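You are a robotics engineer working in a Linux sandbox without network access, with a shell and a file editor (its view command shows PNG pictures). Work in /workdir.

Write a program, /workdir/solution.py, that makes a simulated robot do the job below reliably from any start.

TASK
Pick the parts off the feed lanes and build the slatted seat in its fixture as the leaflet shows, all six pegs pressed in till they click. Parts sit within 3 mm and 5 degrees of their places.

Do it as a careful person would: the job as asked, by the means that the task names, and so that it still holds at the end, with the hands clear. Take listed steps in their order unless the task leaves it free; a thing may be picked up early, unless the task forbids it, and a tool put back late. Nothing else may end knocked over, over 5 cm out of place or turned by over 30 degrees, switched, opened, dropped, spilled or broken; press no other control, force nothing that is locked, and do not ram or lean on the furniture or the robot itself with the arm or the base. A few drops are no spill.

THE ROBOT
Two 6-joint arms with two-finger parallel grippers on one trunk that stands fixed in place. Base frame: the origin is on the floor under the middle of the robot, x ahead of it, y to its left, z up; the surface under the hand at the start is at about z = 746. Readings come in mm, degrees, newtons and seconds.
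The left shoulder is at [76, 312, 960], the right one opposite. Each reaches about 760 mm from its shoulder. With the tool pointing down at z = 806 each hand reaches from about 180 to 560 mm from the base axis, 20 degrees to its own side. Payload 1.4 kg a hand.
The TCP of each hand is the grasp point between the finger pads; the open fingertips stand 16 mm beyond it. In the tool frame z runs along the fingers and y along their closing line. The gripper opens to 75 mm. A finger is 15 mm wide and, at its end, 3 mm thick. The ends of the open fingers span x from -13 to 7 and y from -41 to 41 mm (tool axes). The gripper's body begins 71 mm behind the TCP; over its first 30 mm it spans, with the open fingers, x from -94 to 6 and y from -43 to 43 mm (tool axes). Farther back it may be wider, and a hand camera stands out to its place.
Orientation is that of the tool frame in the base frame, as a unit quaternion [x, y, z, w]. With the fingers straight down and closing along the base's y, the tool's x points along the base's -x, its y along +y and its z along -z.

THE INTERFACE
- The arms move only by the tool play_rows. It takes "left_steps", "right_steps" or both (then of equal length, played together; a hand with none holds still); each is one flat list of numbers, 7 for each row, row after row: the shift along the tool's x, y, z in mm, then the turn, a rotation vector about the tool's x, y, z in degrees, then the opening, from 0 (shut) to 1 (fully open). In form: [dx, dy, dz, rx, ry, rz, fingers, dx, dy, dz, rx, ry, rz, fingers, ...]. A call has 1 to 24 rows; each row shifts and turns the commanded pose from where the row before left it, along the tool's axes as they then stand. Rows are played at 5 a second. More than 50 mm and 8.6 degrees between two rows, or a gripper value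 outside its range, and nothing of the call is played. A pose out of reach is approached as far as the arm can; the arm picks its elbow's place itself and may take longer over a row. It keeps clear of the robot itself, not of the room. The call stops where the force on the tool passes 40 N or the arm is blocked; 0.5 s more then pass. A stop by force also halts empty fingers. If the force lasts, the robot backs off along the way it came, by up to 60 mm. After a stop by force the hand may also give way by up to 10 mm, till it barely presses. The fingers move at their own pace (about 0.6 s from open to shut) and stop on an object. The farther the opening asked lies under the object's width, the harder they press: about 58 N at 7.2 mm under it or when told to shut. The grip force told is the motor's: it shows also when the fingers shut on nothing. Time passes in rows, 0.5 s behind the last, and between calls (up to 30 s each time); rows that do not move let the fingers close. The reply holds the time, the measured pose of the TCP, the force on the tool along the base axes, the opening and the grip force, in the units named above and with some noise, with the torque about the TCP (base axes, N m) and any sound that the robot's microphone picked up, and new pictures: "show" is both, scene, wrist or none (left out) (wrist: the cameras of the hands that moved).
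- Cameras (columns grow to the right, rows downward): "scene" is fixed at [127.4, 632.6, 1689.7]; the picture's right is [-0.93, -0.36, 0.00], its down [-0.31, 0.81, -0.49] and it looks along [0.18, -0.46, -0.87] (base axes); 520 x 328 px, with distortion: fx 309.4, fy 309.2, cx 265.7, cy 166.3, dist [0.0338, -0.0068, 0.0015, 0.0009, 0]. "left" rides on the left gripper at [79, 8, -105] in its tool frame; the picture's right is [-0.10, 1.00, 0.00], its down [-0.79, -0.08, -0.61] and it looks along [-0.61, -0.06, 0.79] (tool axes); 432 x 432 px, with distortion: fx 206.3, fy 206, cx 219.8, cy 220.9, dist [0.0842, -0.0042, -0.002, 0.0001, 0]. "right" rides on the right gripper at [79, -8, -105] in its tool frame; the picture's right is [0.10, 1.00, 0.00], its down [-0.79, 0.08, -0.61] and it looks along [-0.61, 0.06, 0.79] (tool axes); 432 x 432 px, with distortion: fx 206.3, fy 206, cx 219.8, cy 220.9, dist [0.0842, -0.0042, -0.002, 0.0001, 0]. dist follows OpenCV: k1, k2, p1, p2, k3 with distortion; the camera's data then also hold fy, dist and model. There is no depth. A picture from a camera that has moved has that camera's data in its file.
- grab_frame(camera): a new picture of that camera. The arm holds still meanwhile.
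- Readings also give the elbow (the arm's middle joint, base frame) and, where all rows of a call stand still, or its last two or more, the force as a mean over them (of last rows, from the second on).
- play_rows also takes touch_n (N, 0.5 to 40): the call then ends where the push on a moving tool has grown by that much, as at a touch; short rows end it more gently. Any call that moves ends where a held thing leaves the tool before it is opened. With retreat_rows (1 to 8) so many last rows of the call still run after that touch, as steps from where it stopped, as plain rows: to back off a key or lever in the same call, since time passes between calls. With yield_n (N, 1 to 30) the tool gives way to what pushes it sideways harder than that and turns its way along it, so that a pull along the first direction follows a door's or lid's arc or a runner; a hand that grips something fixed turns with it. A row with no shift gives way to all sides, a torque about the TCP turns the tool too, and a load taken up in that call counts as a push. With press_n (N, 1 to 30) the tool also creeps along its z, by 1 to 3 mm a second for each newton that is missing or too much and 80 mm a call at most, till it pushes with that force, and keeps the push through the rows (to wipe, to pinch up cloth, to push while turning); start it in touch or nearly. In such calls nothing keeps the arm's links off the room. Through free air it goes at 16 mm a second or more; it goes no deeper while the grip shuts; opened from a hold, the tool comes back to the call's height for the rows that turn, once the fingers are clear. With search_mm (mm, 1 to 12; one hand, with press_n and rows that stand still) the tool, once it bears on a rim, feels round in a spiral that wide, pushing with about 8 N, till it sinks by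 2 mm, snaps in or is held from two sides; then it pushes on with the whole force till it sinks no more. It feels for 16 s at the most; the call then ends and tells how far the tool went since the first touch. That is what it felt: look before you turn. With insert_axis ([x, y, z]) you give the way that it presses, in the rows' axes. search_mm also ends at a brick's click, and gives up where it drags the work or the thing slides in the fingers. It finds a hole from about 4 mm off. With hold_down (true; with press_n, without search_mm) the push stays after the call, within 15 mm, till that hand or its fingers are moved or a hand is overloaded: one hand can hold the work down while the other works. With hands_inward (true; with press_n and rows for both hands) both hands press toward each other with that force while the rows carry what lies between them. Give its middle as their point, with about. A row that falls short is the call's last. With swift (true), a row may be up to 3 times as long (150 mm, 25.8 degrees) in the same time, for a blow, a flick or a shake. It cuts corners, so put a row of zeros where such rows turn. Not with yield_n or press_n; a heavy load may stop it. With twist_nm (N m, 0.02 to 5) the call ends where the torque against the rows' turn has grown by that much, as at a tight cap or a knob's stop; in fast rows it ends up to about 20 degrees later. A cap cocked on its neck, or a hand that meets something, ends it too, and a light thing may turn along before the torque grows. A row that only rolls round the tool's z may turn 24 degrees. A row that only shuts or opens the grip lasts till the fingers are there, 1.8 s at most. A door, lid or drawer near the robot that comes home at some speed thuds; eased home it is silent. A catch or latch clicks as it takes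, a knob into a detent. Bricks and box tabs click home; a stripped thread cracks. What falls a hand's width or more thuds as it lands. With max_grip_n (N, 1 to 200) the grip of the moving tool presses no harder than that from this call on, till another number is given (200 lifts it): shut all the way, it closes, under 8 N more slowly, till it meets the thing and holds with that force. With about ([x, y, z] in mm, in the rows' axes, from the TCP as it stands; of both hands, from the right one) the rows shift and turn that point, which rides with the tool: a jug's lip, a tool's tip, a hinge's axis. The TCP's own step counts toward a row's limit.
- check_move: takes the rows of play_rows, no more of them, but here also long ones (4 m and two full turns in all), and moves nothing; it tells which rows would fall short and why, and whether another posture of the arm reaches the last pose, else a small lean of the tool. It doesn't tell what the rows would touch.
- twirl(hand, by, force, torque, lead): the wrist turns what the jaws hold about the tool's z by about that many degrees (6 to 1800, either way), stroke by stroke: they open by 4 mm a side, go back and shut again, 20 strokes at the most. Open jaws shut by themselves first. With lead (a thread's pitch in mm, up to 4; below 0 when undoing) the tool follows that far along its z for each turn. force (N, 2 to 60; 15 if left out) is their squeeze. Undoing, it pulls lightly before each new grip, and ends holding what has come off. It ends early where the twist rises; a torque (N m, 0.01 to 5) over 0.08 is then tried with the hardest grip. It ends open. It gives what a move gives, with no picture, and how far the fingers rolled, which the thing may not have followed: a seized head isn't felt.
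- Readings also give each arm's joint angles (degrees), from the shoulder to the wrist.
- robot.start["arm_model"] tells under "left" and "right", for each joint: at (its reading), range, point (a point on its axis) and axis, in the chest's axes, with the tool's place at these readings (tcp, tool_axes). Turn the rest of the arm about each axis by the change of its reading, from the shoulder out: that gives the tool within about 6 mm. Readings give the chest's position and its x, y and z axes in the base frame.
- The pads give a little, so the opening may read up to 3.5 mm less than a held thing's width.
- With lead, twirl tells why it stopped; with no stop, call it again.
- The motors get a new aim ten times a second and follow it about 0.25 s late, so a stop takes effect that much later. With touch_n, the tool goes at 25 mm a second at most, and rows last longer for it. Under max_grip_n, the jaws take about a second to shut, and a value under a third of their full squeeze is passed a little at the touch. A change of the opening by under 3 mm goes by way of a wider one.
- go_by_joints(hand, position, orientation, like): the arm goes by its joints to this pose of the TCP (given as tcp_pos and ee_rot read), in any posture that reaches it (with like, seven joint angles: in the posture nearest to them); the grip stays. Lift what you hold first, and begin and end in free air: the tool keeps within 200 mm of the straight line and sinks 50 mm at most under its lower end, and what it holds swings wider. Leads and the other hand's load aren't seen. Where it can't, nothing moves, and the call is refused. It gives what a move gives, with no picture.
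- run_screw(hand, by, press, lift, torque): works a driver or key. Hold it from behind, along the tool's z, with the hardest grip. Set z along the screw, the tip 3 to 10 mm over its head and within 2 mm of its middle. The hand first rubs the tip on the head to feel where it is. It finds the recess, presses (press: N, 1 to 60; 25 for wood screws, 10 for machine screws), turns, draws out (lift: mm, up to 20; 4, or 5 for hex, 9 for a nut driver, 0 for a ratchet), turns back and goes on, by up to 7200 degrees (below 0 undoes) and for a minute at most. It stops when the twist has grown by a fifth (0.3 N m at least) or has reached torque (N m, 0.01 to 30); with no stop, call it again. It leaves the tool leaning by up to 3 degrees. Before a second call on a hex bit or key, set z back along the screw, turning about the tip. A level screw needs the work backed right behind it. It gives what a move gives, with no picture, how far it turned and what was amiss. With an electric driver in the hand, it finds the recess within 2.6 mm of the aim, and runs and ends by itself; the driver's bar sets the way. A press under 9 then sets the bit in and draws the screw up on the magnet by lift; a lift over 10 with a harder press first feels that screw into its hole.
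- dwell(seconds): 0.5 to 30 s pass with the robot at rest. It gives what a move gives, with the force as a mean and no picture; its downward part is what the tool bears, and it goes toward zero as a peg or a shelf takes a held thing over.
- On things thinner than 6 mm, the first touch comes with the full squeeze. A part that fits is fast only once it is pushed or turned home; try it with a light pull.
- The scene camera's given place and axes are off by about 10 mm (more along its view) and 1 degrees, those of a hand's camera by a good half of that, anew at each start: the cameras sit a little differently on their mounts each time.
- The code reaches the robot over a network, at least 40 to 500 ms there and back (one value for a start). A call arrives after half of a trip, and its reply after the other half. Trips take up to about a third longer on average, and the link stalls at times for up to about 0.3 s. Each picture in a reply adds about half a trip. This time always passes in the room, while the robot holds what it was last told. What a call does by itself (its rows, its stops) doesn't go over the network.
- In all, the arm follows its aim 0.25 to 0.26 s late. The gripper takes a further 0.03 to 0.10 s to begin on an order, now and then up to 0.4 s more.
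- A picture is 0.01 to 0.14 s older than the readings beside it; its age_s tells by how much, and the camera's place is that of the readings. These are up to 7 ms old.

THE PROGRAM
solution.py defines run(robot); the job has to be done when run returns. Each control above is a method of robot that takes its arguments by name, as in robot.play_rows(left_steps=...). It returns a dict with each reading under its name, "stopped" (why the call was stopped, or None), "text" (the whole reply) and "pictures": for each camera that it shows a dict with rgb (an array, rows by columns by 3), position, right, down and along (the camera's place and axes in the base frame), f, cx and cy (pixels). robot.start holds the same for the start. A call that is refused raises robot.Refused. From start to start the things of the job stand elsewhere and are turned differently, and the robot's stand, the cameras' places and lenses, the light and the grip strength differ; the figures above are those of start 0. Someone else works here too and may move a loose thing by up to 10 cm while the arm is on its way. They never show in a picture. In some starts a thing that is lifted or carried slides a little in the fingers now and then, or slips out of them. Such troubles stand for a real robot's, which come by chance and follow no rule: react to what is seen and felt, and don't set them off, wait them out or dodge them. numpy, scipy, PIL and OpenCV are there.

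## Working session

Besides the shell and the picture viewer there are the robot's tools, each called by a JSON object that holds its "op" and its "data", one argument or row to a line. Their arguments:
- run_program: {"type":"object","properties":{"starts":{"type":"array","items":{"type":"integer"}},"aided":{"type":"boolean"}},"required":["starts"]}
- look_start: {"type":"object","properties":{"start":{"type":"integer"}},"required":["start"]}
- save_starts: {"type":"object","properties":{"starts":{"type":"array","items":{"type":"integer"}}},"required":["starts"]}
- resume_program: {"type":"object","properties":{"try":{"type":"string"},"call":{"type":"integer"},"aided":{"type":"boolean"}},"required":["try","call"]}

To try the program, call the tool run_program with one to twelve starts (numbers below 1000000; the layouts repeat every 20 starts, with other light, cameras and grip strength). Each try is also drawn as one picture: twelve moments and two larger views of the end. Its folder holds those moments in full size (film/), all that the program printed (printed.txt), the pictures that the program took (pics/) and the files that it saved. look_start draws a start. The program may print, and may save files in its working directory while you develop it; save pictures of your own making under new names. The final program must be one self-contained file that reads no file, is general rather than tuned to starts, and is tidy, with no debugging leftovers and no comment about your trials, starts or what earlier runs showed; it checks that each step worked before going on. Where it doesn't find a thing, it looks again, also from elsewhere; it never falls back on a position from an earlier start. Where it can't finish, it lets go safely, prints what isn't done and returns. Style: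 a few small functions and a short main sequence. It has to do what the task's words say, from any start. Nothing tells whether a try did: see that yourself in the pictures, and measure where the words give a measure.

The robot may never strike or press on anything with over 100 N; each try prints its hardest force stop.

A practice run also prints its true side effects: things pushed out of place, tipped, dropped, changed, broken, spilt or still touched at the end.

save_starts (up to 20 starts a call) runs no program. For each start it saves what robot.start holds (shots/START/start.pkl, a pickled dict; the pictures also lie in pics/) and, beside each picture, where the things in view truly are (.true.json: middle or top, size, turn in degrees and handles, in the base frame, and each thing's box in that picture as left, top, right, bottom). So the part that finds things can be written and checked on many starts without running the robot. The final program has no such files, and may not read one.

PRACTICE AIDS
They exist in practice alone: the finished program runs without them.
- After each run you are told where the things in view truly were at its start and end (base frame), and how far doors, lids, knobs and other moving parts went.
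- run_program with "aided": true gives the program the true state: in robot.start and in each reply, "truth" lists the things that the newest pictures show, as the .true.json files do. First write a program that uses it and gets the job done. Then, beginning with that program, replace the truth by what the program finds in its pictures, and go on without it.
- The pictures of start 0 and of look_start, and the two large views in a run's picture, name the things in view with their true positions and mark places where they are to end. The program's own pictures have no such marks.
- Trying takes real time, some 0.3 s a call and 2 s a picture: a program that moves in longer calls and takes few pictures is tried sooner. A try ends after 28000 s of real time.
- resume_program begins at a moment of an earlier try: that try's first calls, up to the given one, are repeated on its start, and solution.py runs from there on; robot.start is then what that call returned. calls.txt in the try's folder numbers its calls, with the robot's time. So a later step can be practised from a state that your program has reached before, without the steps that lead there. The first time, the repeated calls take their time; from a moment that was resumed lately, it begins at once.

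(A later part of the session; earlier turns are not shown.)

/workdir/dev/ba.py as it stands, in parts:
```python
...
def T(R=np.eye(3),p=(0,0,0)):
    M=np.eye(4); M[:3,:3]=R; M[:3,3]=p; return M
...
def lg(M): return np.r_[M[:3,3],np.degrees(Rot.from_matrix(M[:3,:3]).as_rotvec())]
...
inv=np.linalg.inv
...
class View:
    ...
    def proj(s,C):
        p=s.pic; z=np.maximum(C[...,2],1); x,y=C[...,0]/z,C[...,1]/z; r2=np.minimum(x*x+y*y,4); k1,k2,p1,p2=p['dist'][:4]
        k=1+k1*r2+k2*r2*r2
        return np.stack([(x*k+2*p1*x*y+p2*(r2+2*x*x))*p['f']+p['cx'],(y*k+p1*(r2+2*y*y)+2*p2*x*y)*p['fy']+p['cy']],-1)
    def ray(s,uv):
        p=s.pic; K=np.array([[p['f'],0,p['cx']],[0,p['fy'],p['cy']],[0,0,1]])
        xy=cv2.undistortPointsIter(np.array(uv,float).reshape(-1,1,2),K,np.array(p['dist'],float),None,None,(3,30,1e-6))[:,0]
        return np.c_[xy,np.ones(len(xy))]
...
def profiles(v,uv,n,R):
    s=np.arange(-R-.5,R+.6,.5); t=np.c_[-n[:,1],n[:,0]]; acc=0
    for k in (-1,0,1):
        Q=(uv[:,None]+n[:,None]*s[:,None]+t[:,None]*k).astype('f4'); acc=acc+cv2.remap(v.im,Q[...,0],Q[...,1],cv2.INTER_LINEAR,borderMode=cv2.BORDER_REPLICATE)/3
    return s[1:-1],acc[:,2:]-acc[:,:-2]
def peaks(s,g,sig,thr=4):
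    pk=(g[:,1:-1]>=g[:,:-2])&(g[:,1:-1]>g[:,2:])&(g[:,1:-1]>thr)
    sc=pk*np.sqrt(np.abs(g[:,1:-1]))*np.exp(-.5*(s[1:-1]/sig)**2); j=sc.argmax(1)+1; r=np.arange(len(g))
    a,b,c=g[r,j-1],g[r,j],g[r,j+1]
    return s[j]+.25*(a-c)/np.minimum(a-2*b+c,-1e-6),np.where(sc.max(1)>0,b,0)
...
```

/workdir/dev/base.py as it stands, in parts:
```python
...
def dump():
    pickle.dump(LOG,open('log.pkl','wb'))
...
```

View /workdir/v/a.png

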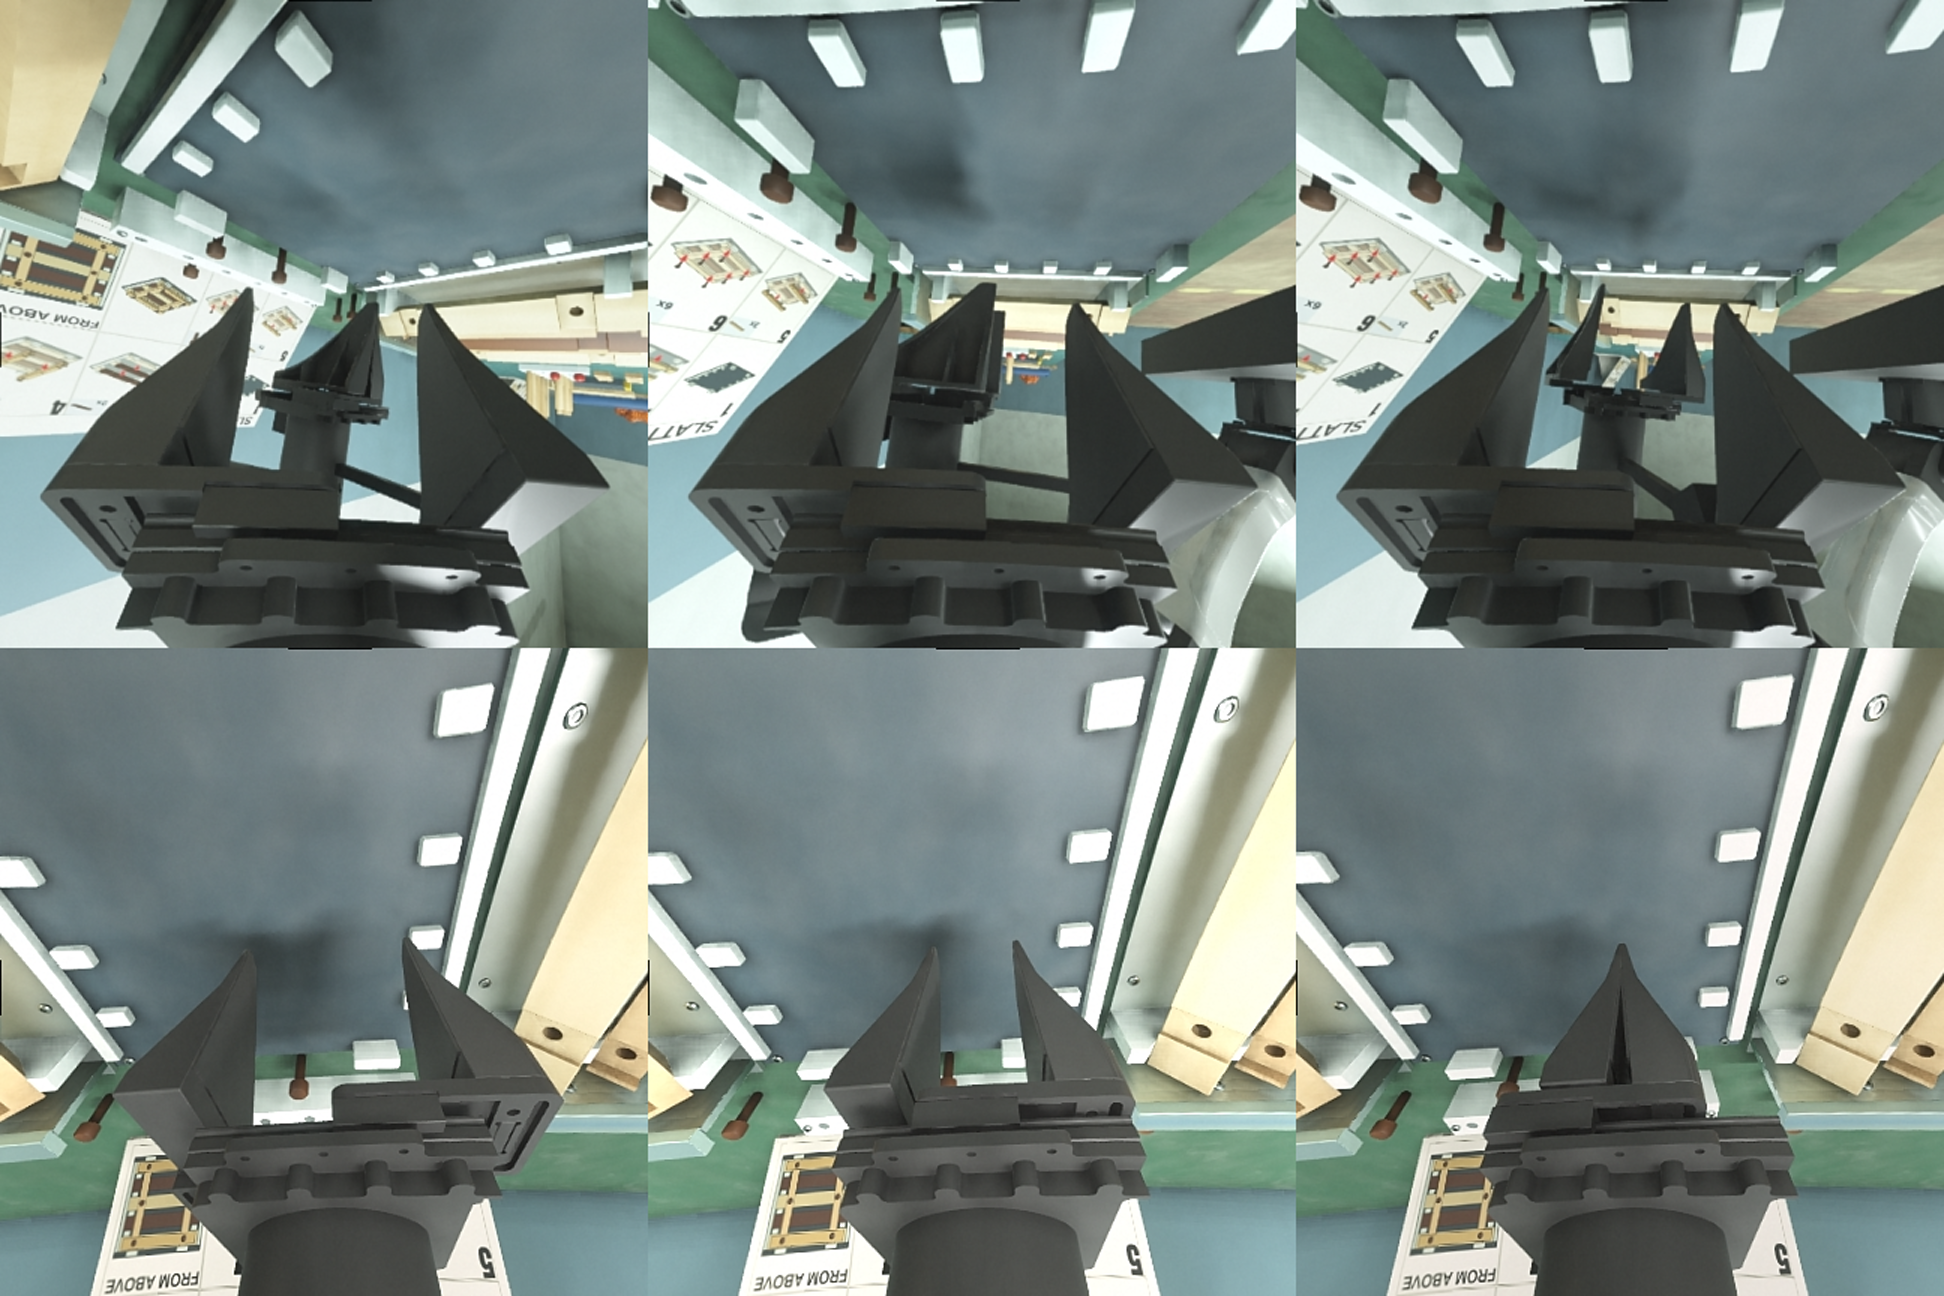

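```bash
cd /workdir; python3 - <<'E'
import pickle,cv2,numpy as np
L=pickle.load(open('/workdir/runs/005_start1/log.pkl','rb'))
g=[r['pictures']['left']['rgb'][...,::-1] for t,r in L if t=='grip']
s=[list(r['pictures'].values())[0]['rgb'][...,::-1] for t,r in L if t=='see']
def z(im,x0,x1,y0,y1,k):
    im=cv2.resize((255*(im[y0:y1,x0:x1]/255.)**.6).astype('u1'),None,fx=k,fy=k,interpolation=cv2.INTER_CUBIC)
    for x in range(x0,x1,10): cv2.line(im,(int((x-x0+.5)*k),0),(int((x-x0+.5)*k),5),(0,0,255)); x%20 or cv2.putText(im,str(x),((x-x0)*k,16),0,.4,(0,0,255))
    for y in range(y0,y1,10): cv2.putText(im,str(y),(8,(y-y0)*k+6),0,.4,(0,0,255)); cv2.line(im,(0,int((y-y0+.5)*k)),(6,int((y-y0+.5)*k)),(0,0,255))
    return im
a=z(g[0],60,390,180,330,5); b=z(g[2],60,390,180,330,5)
c=np.hstack([z(s[4],150,260,180,300,5),z(s[6],150,260,180,300,5),z(s[0],160,270,190,310,5)])
cv2.imwrite('v/a.png',np.vstack([a,c]))
E
```

```text
(no output)
```

View /workdir/v/a.png

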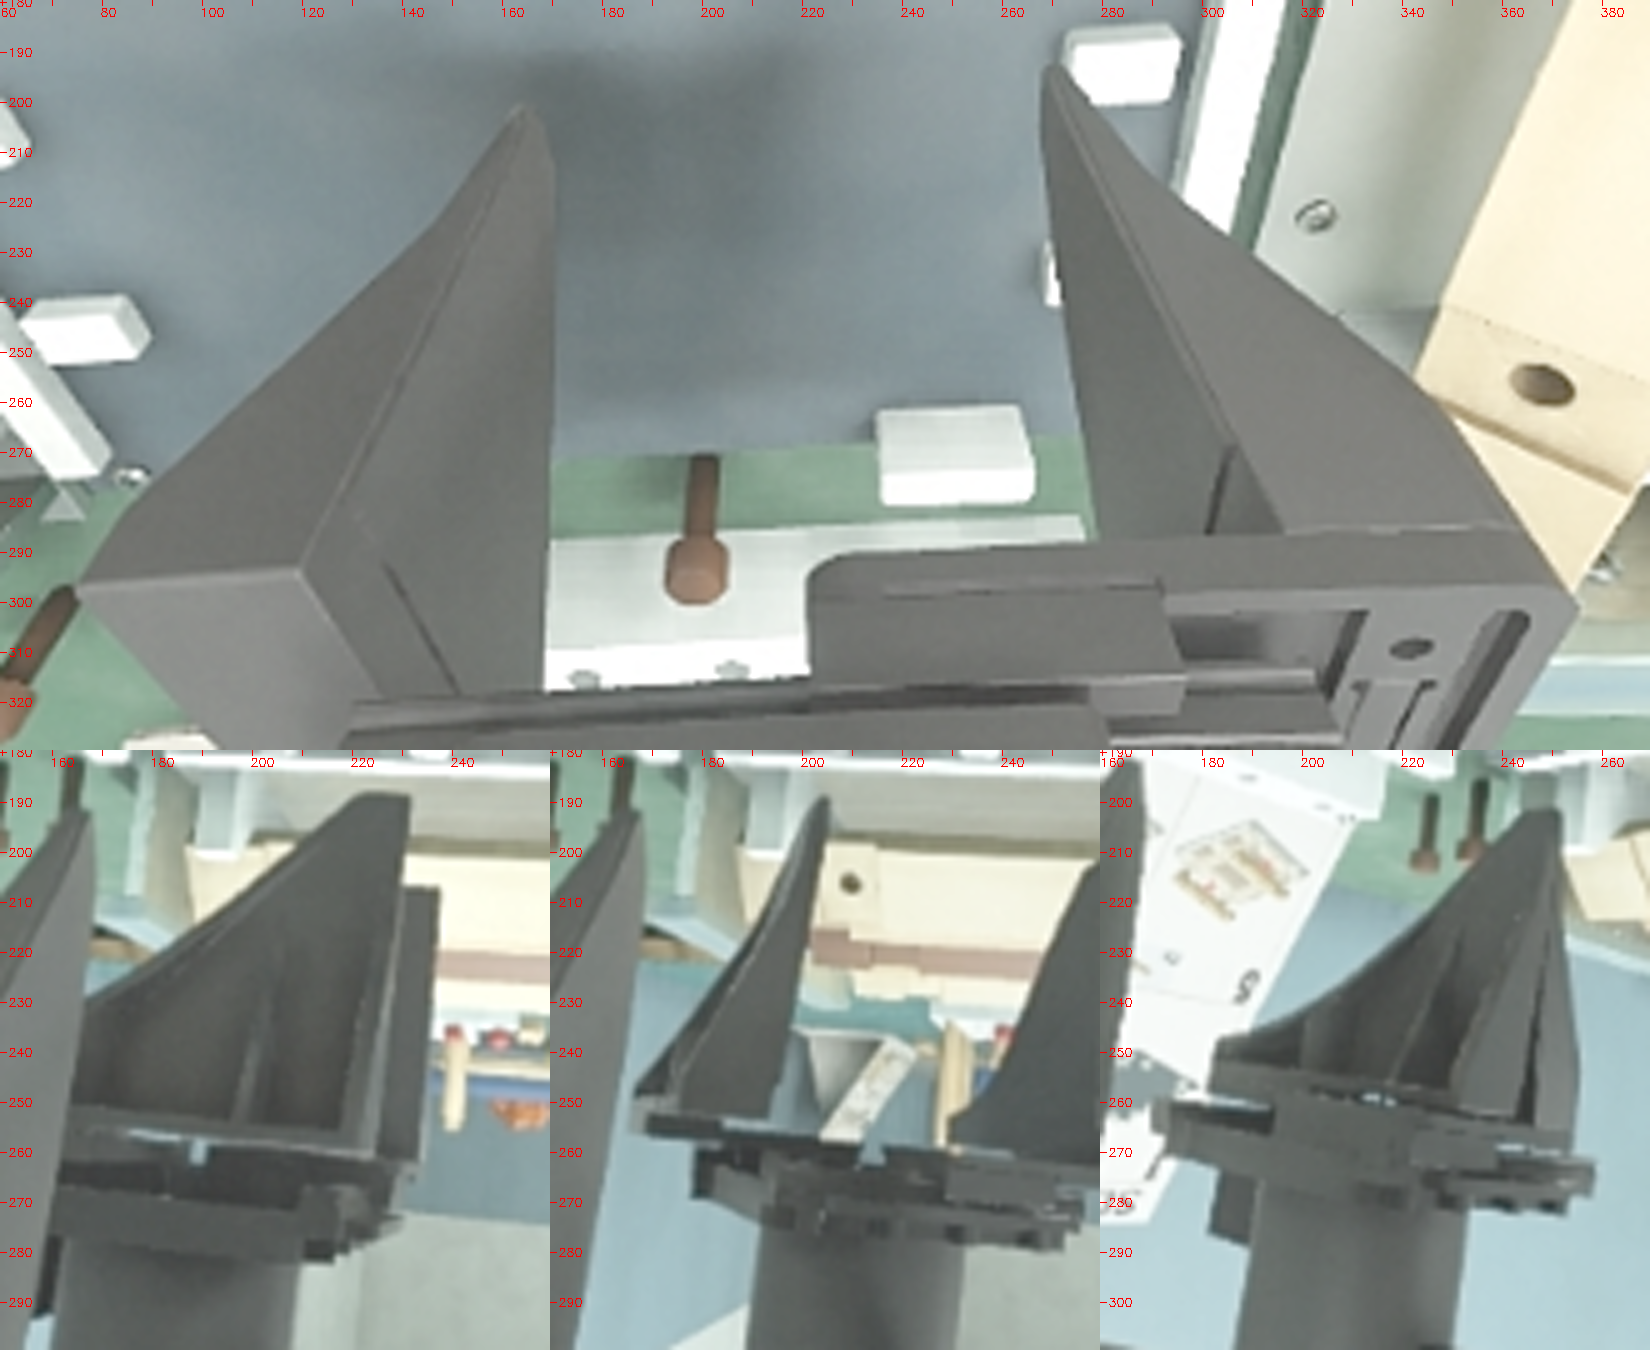

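```bash
cd /workdir/dev; cat > fing.py <<'E'
from ba import *
from scipy.optimize import least_squares
np.set_printoptions(suppress=True,linewidth=160)
def nominal(v):
    s=1 if v.name=='left' else -1
    return MOUNT[v.name]
S=[pickle.load(open(f'/workdir/shots/{s}/start.pkl','rb')) for s in range(20)]
V=[View(r,n) for r in S for n in ('left','right')]
MOUNT={}
for n in ('left','right'):
    Ms=[inv(v.tool)@v.read for v in V if v.name==n]; M=T(Rot.from_matrix([m[:3,:3] for m in Ms]).mean().as_matrix(),np.mean([m[:3,3] for m in Ms],0)); MOUNT[n]=M
    print(n,M.round(4),np.std([lg(inv(M)@m) for m in Ms],0).round(2))
print('f',[ (v.pic['f'],v.pic['cx'],v.pic['cy'],v.pic['dist'][0]) for v in V[:8]])
L=pickle.load(open('/workdir/runs/005_start1/log.pkl','rb'))
G=[View(r,'left') for t,r in L if t=='grip'][:4]
v=G[0]; v.pose=MOUNT['left']
def back(uv,ax,val):
    d=v.ray(uv)@v.pose[:3,:3].T; o=v.pose[:3,3]; return o+d*((val-o[ax])/d[:,ax:ax+1])
O=back([(84.5,280),(120,249),(143,227),(156,208),(162,200.5)],0,6); I=back([(165,200.5),(169.5,210),(170,230),(170,255),(169,290)],1,-37.5)
O2=back([(348,260),(322,239),(297,220),(281,203),(271.5,192.3)],0,6); I2=back([(268.5,192.5),(267.5,207),(270,228),(273,250),(278,285)],1,37.5)
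print(np.c_[O,O2].round(1)); print(np.c_[I,I2].round(1))
E
python3 fing.py
```

```text
left [[  -0.0975   -0.7868   -0.6094   79.1151]
 [   0.9952   -0.0769   -0.06      7.8885]
 [   0.0003   -0.6124    0.7906 -104.9598]
 [   0.        0.        0.        1.    ]] [0.41 0.35 0.28 0.1  0.06 0.06]
right [[   0.0978   -0.7869   -0.6093   79.1361]
 [   0.9952    0.0778    0.0593   -7.3692]
 [   0.0007   -0.6122    0.7907 -103.8195]
 [   0.        0.        0.        1.    ]] [0.47 0.53 0.94 0.07 0.06 0.07]
f [(206.3, 219.8, 220.9, np.float64(0.0842)), (206.3, 219.8, 220.9, np.float64(0.0842)), (206.3, 219.8, 220.9, np.float64(0.0842)), (206.3, 219.8, 220.9, np.float64(0.0842)), (206.3, 219.8, 220.9, np.float64(0.0842)), (206.3, 219.8, 220.9, np.float64(0.0842)), (206.3, 219.8, 220.9, np.float64(0.0842)), (206.3, 219.8, 220.9, np.float64(0.0842))]
[[  6.  -59.9 -45.7   6.   55.1 -44. ]
 [  6.  -51.4 -27.5   6.   49.9 -30.6]
 [  6.  -44.6 -10.3   6.   43.  -14.7]
 [  6.  -41.8   9.1   6.   38.6   3.1]
 [  6.  -39.8  18.2   6.   35.5  16.8]]
[[  6.1 -37.5  17.6  -5.4  37.5  35.9]
 [ -4.  -37.5  20.6 -19.4  37.5  36.5]
 [-14.  -37.5   9.6 -30.5  37.5  22.8]
 [-25.2 -37.5  -4.4 -40.7  37.5   8.4]
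 [-38.2 -37.5 -23.5 -55.4  37.5 -12.8]]
```

```bash
cd /workdir/dev; cat >> fing.py <<'E'
# finger wire: outer (t,z) at x=6 ; inner (x,z) at t=0
OUT=np.array([[20,-45],[13.2,-29],[6.3,-12.5],[2.9,5],[1.6,13.]]); INN=np.array([[-9,17.],[-20,7],[-32,-5],[-46,-20]])
TIP=np.array([5.,16.5])
def wire(OUT,INN,TIP,w):
    P=[];Tn=[];Sg=[]
    for sg in (-1,1):
        for line,fl in ((np.c_[np.full(len(OUT),6.),sg*(w/2+OUT[:,0]),OUT[:,1]],1),(np.c_[INN[:,0],np.full(len(INN),sg*w/2),INN[:,1]],1)):
            for a,b in zip(line[:-1],line[1:]):
                for t in (.1,.3,.5,.7,.9): P.append(a+t*(b-a)); Tn.append((b-a)/np.linalg.norm(b-a))
        for t in (.6,1.2): P.append([TIP[0],sg*(w/2+t),TIP[1]]); Tn.append([0,1,0])
    return np.array(P),np.array(Tn)
ALL=V+G; grp=list(range(40))+[2]*4
X=np.zeros((40,6)); 
def unpack(z): return z[:10].reshape(5,2),z[10:18].reshape(4,2),z[18:20]
z=np.r_[OUT.ravel(),INN.ravel(),TIP]; z0=z.copy()
def pr(v,x,z):
    P,Tn=wire(*unpack(z),v.w); C=inv(MOUNT[v.name]@ex(x)); uv=v.proj(ap(C,P)); t=v.proj(ap(C,P+Tn*.3))-uv; t/=np.linalg.norm(t,axis=1)[:,None]
    return uv,np.c_[t[:,1],-t[:,0]]
for g in range(40):
    v=V[g]; im=cv2.GaussianBlur(v.im,(0,0),1.2); im=np.log(im+20); gx,gy=cv2.Sobel(im,-1,1,0),cv2.Sobel(im,-1,0,1)
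    P,Tn=wire(*unpack(z),v.w); uv,N=pr(v,np.zeros(6),z); a=np.arange(-12,12.1,1.); D=np.array(np.meshgrid(a,a,a)).reshape(3,-1).T
    Q=v.proj(ap(inv(MOUNT[v.name]),P)[None]-D[:,None]).astype('f4')
    e=cv2.remap(gx,Q[...,0],Q[...,1],1)*N[:,0:1]+cv2.remap(gy,Q[...,0],Q[...,1],1)*N[:,1:2]
    X[g,:3]=D[np.sqrt(np.sqrt((e*e).mean(2))).mean(1).argmax()]
for sig in (3,2,2,1.5,1.5,1,1,1,.8,.8):
    n=240+20; H=np.zeros((n,n)); gr=np.zeros(n); rs=[]
    for v,g in zip(ALL,grp):
        uv,N=pr(v,X[g],z); s,gg=profiles(v,uv,N,int(2.5*sig+1.5)); d,st=peaks(s,np.sqrt((gg*gg).mean(2)),sig,4); Z=uv+N*d[:,None]
        f=lambda x,z:((pr(v,x,z)[0]-Z)*N).sum(1)
        r=f(X[g],z); J=np.array([f(X[g]+e*.01,z)-r for e in np.eye(6)]+[f(X[g],z+e*.01)-r for e in np.eye(20)]).T/.01
        w=np.minimum(st,20)/20/(1+(r/(sig*.5))**2)*4; c=list(range(6*g,6*g+6))+list(range(240,260))
        H[np.ix_(c,c)]+=J.T@(J*w[:,None]); gr[c]+=J.T@(w*r); rs.append(r[st>0])
    pw=np.r_[np.tile([1/16]*3+[1/.3]*3,40),[.05]*20]
    dx=-np.linalg.solve(H+np.diag(pw),gr+pw*np.r_[X.ravel(),z-z0]); X+=dx[:240].reshape(40,6); z=z+dx[240:]
print(np.median(abs(np.concatenate(rs)))); print(*[a.round(2).tolist() for a in unpack(z)]); print(X[:8].round(1)); print(X[::2].mean(0).round(2),X[1::2].mean(0).round(2),X.std(0).round(2))
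ims=[]
for g in (0,1,2,7):
    v=V[g]; im=cv2.resize(v.rgb[180:310,50:390,::-1],None,fx=2.5,fy=2.5,interpolation=cv2.INTER_CUBIC)
    for p in pr(v,X[g],z)[0]: cv2.circle(im,tuple((((p+.5-[50,180])*2.5-.5)*16).astype(int)),16,(0,0,255),-1,cv2.LINE_AA,4)
    ims.append(im)
cv2.imwrite('/workdir/v/a.png',np.vstack([np.hstack(ims[:2]),np.hstack(ims[2:])]))
pickle.dump(X,open('mounts.pkl','wb'))
E
python3 fing.py | tail -12
```

```text
 [-38.2 -37.5 -23.5 -55.4  37.5 -12.8]]
0.08870846033098577
[[21.27, -44.46], [14.65, -28.66], [7.08, -10.44], [4.29, 5.35], [2.89, 13.23]] [[-7.29, 15.48], [-18.2, 3.12], [-26.15, -9.06], [-37.2, -25.76]] [5.53, 16.83]
[[  0.   -0.3  -0.9  -0.1   0.    0.5]
 [ -5.5   0.8   2.5   0.2  -0.    0.4]
 [  0.7   1.5 -10.6  -0.1   0.4  -0.2]
 [ -4.4  -0.7   5.5  -0.5   0.2  -0.3]
 [  5.1   1.3  -2.1   0.1   0.2   0.6]
 [  0.5  -0.    8.4   0.2   0.2   0.1]
 [ -0.1   4.8  -2.7  -0.1   0.2  -0.1]
 [  1.1   5.1   8.7  -0.7   0.2  -0. ]]
[ 1.45  1.59  1.03 -0.02  0.08  0.14] [-1.33  2.53  2.73 -0.11  0.13  0.1 ] [3.31 3.07 6.86 0.34 0.24 0.37]
```

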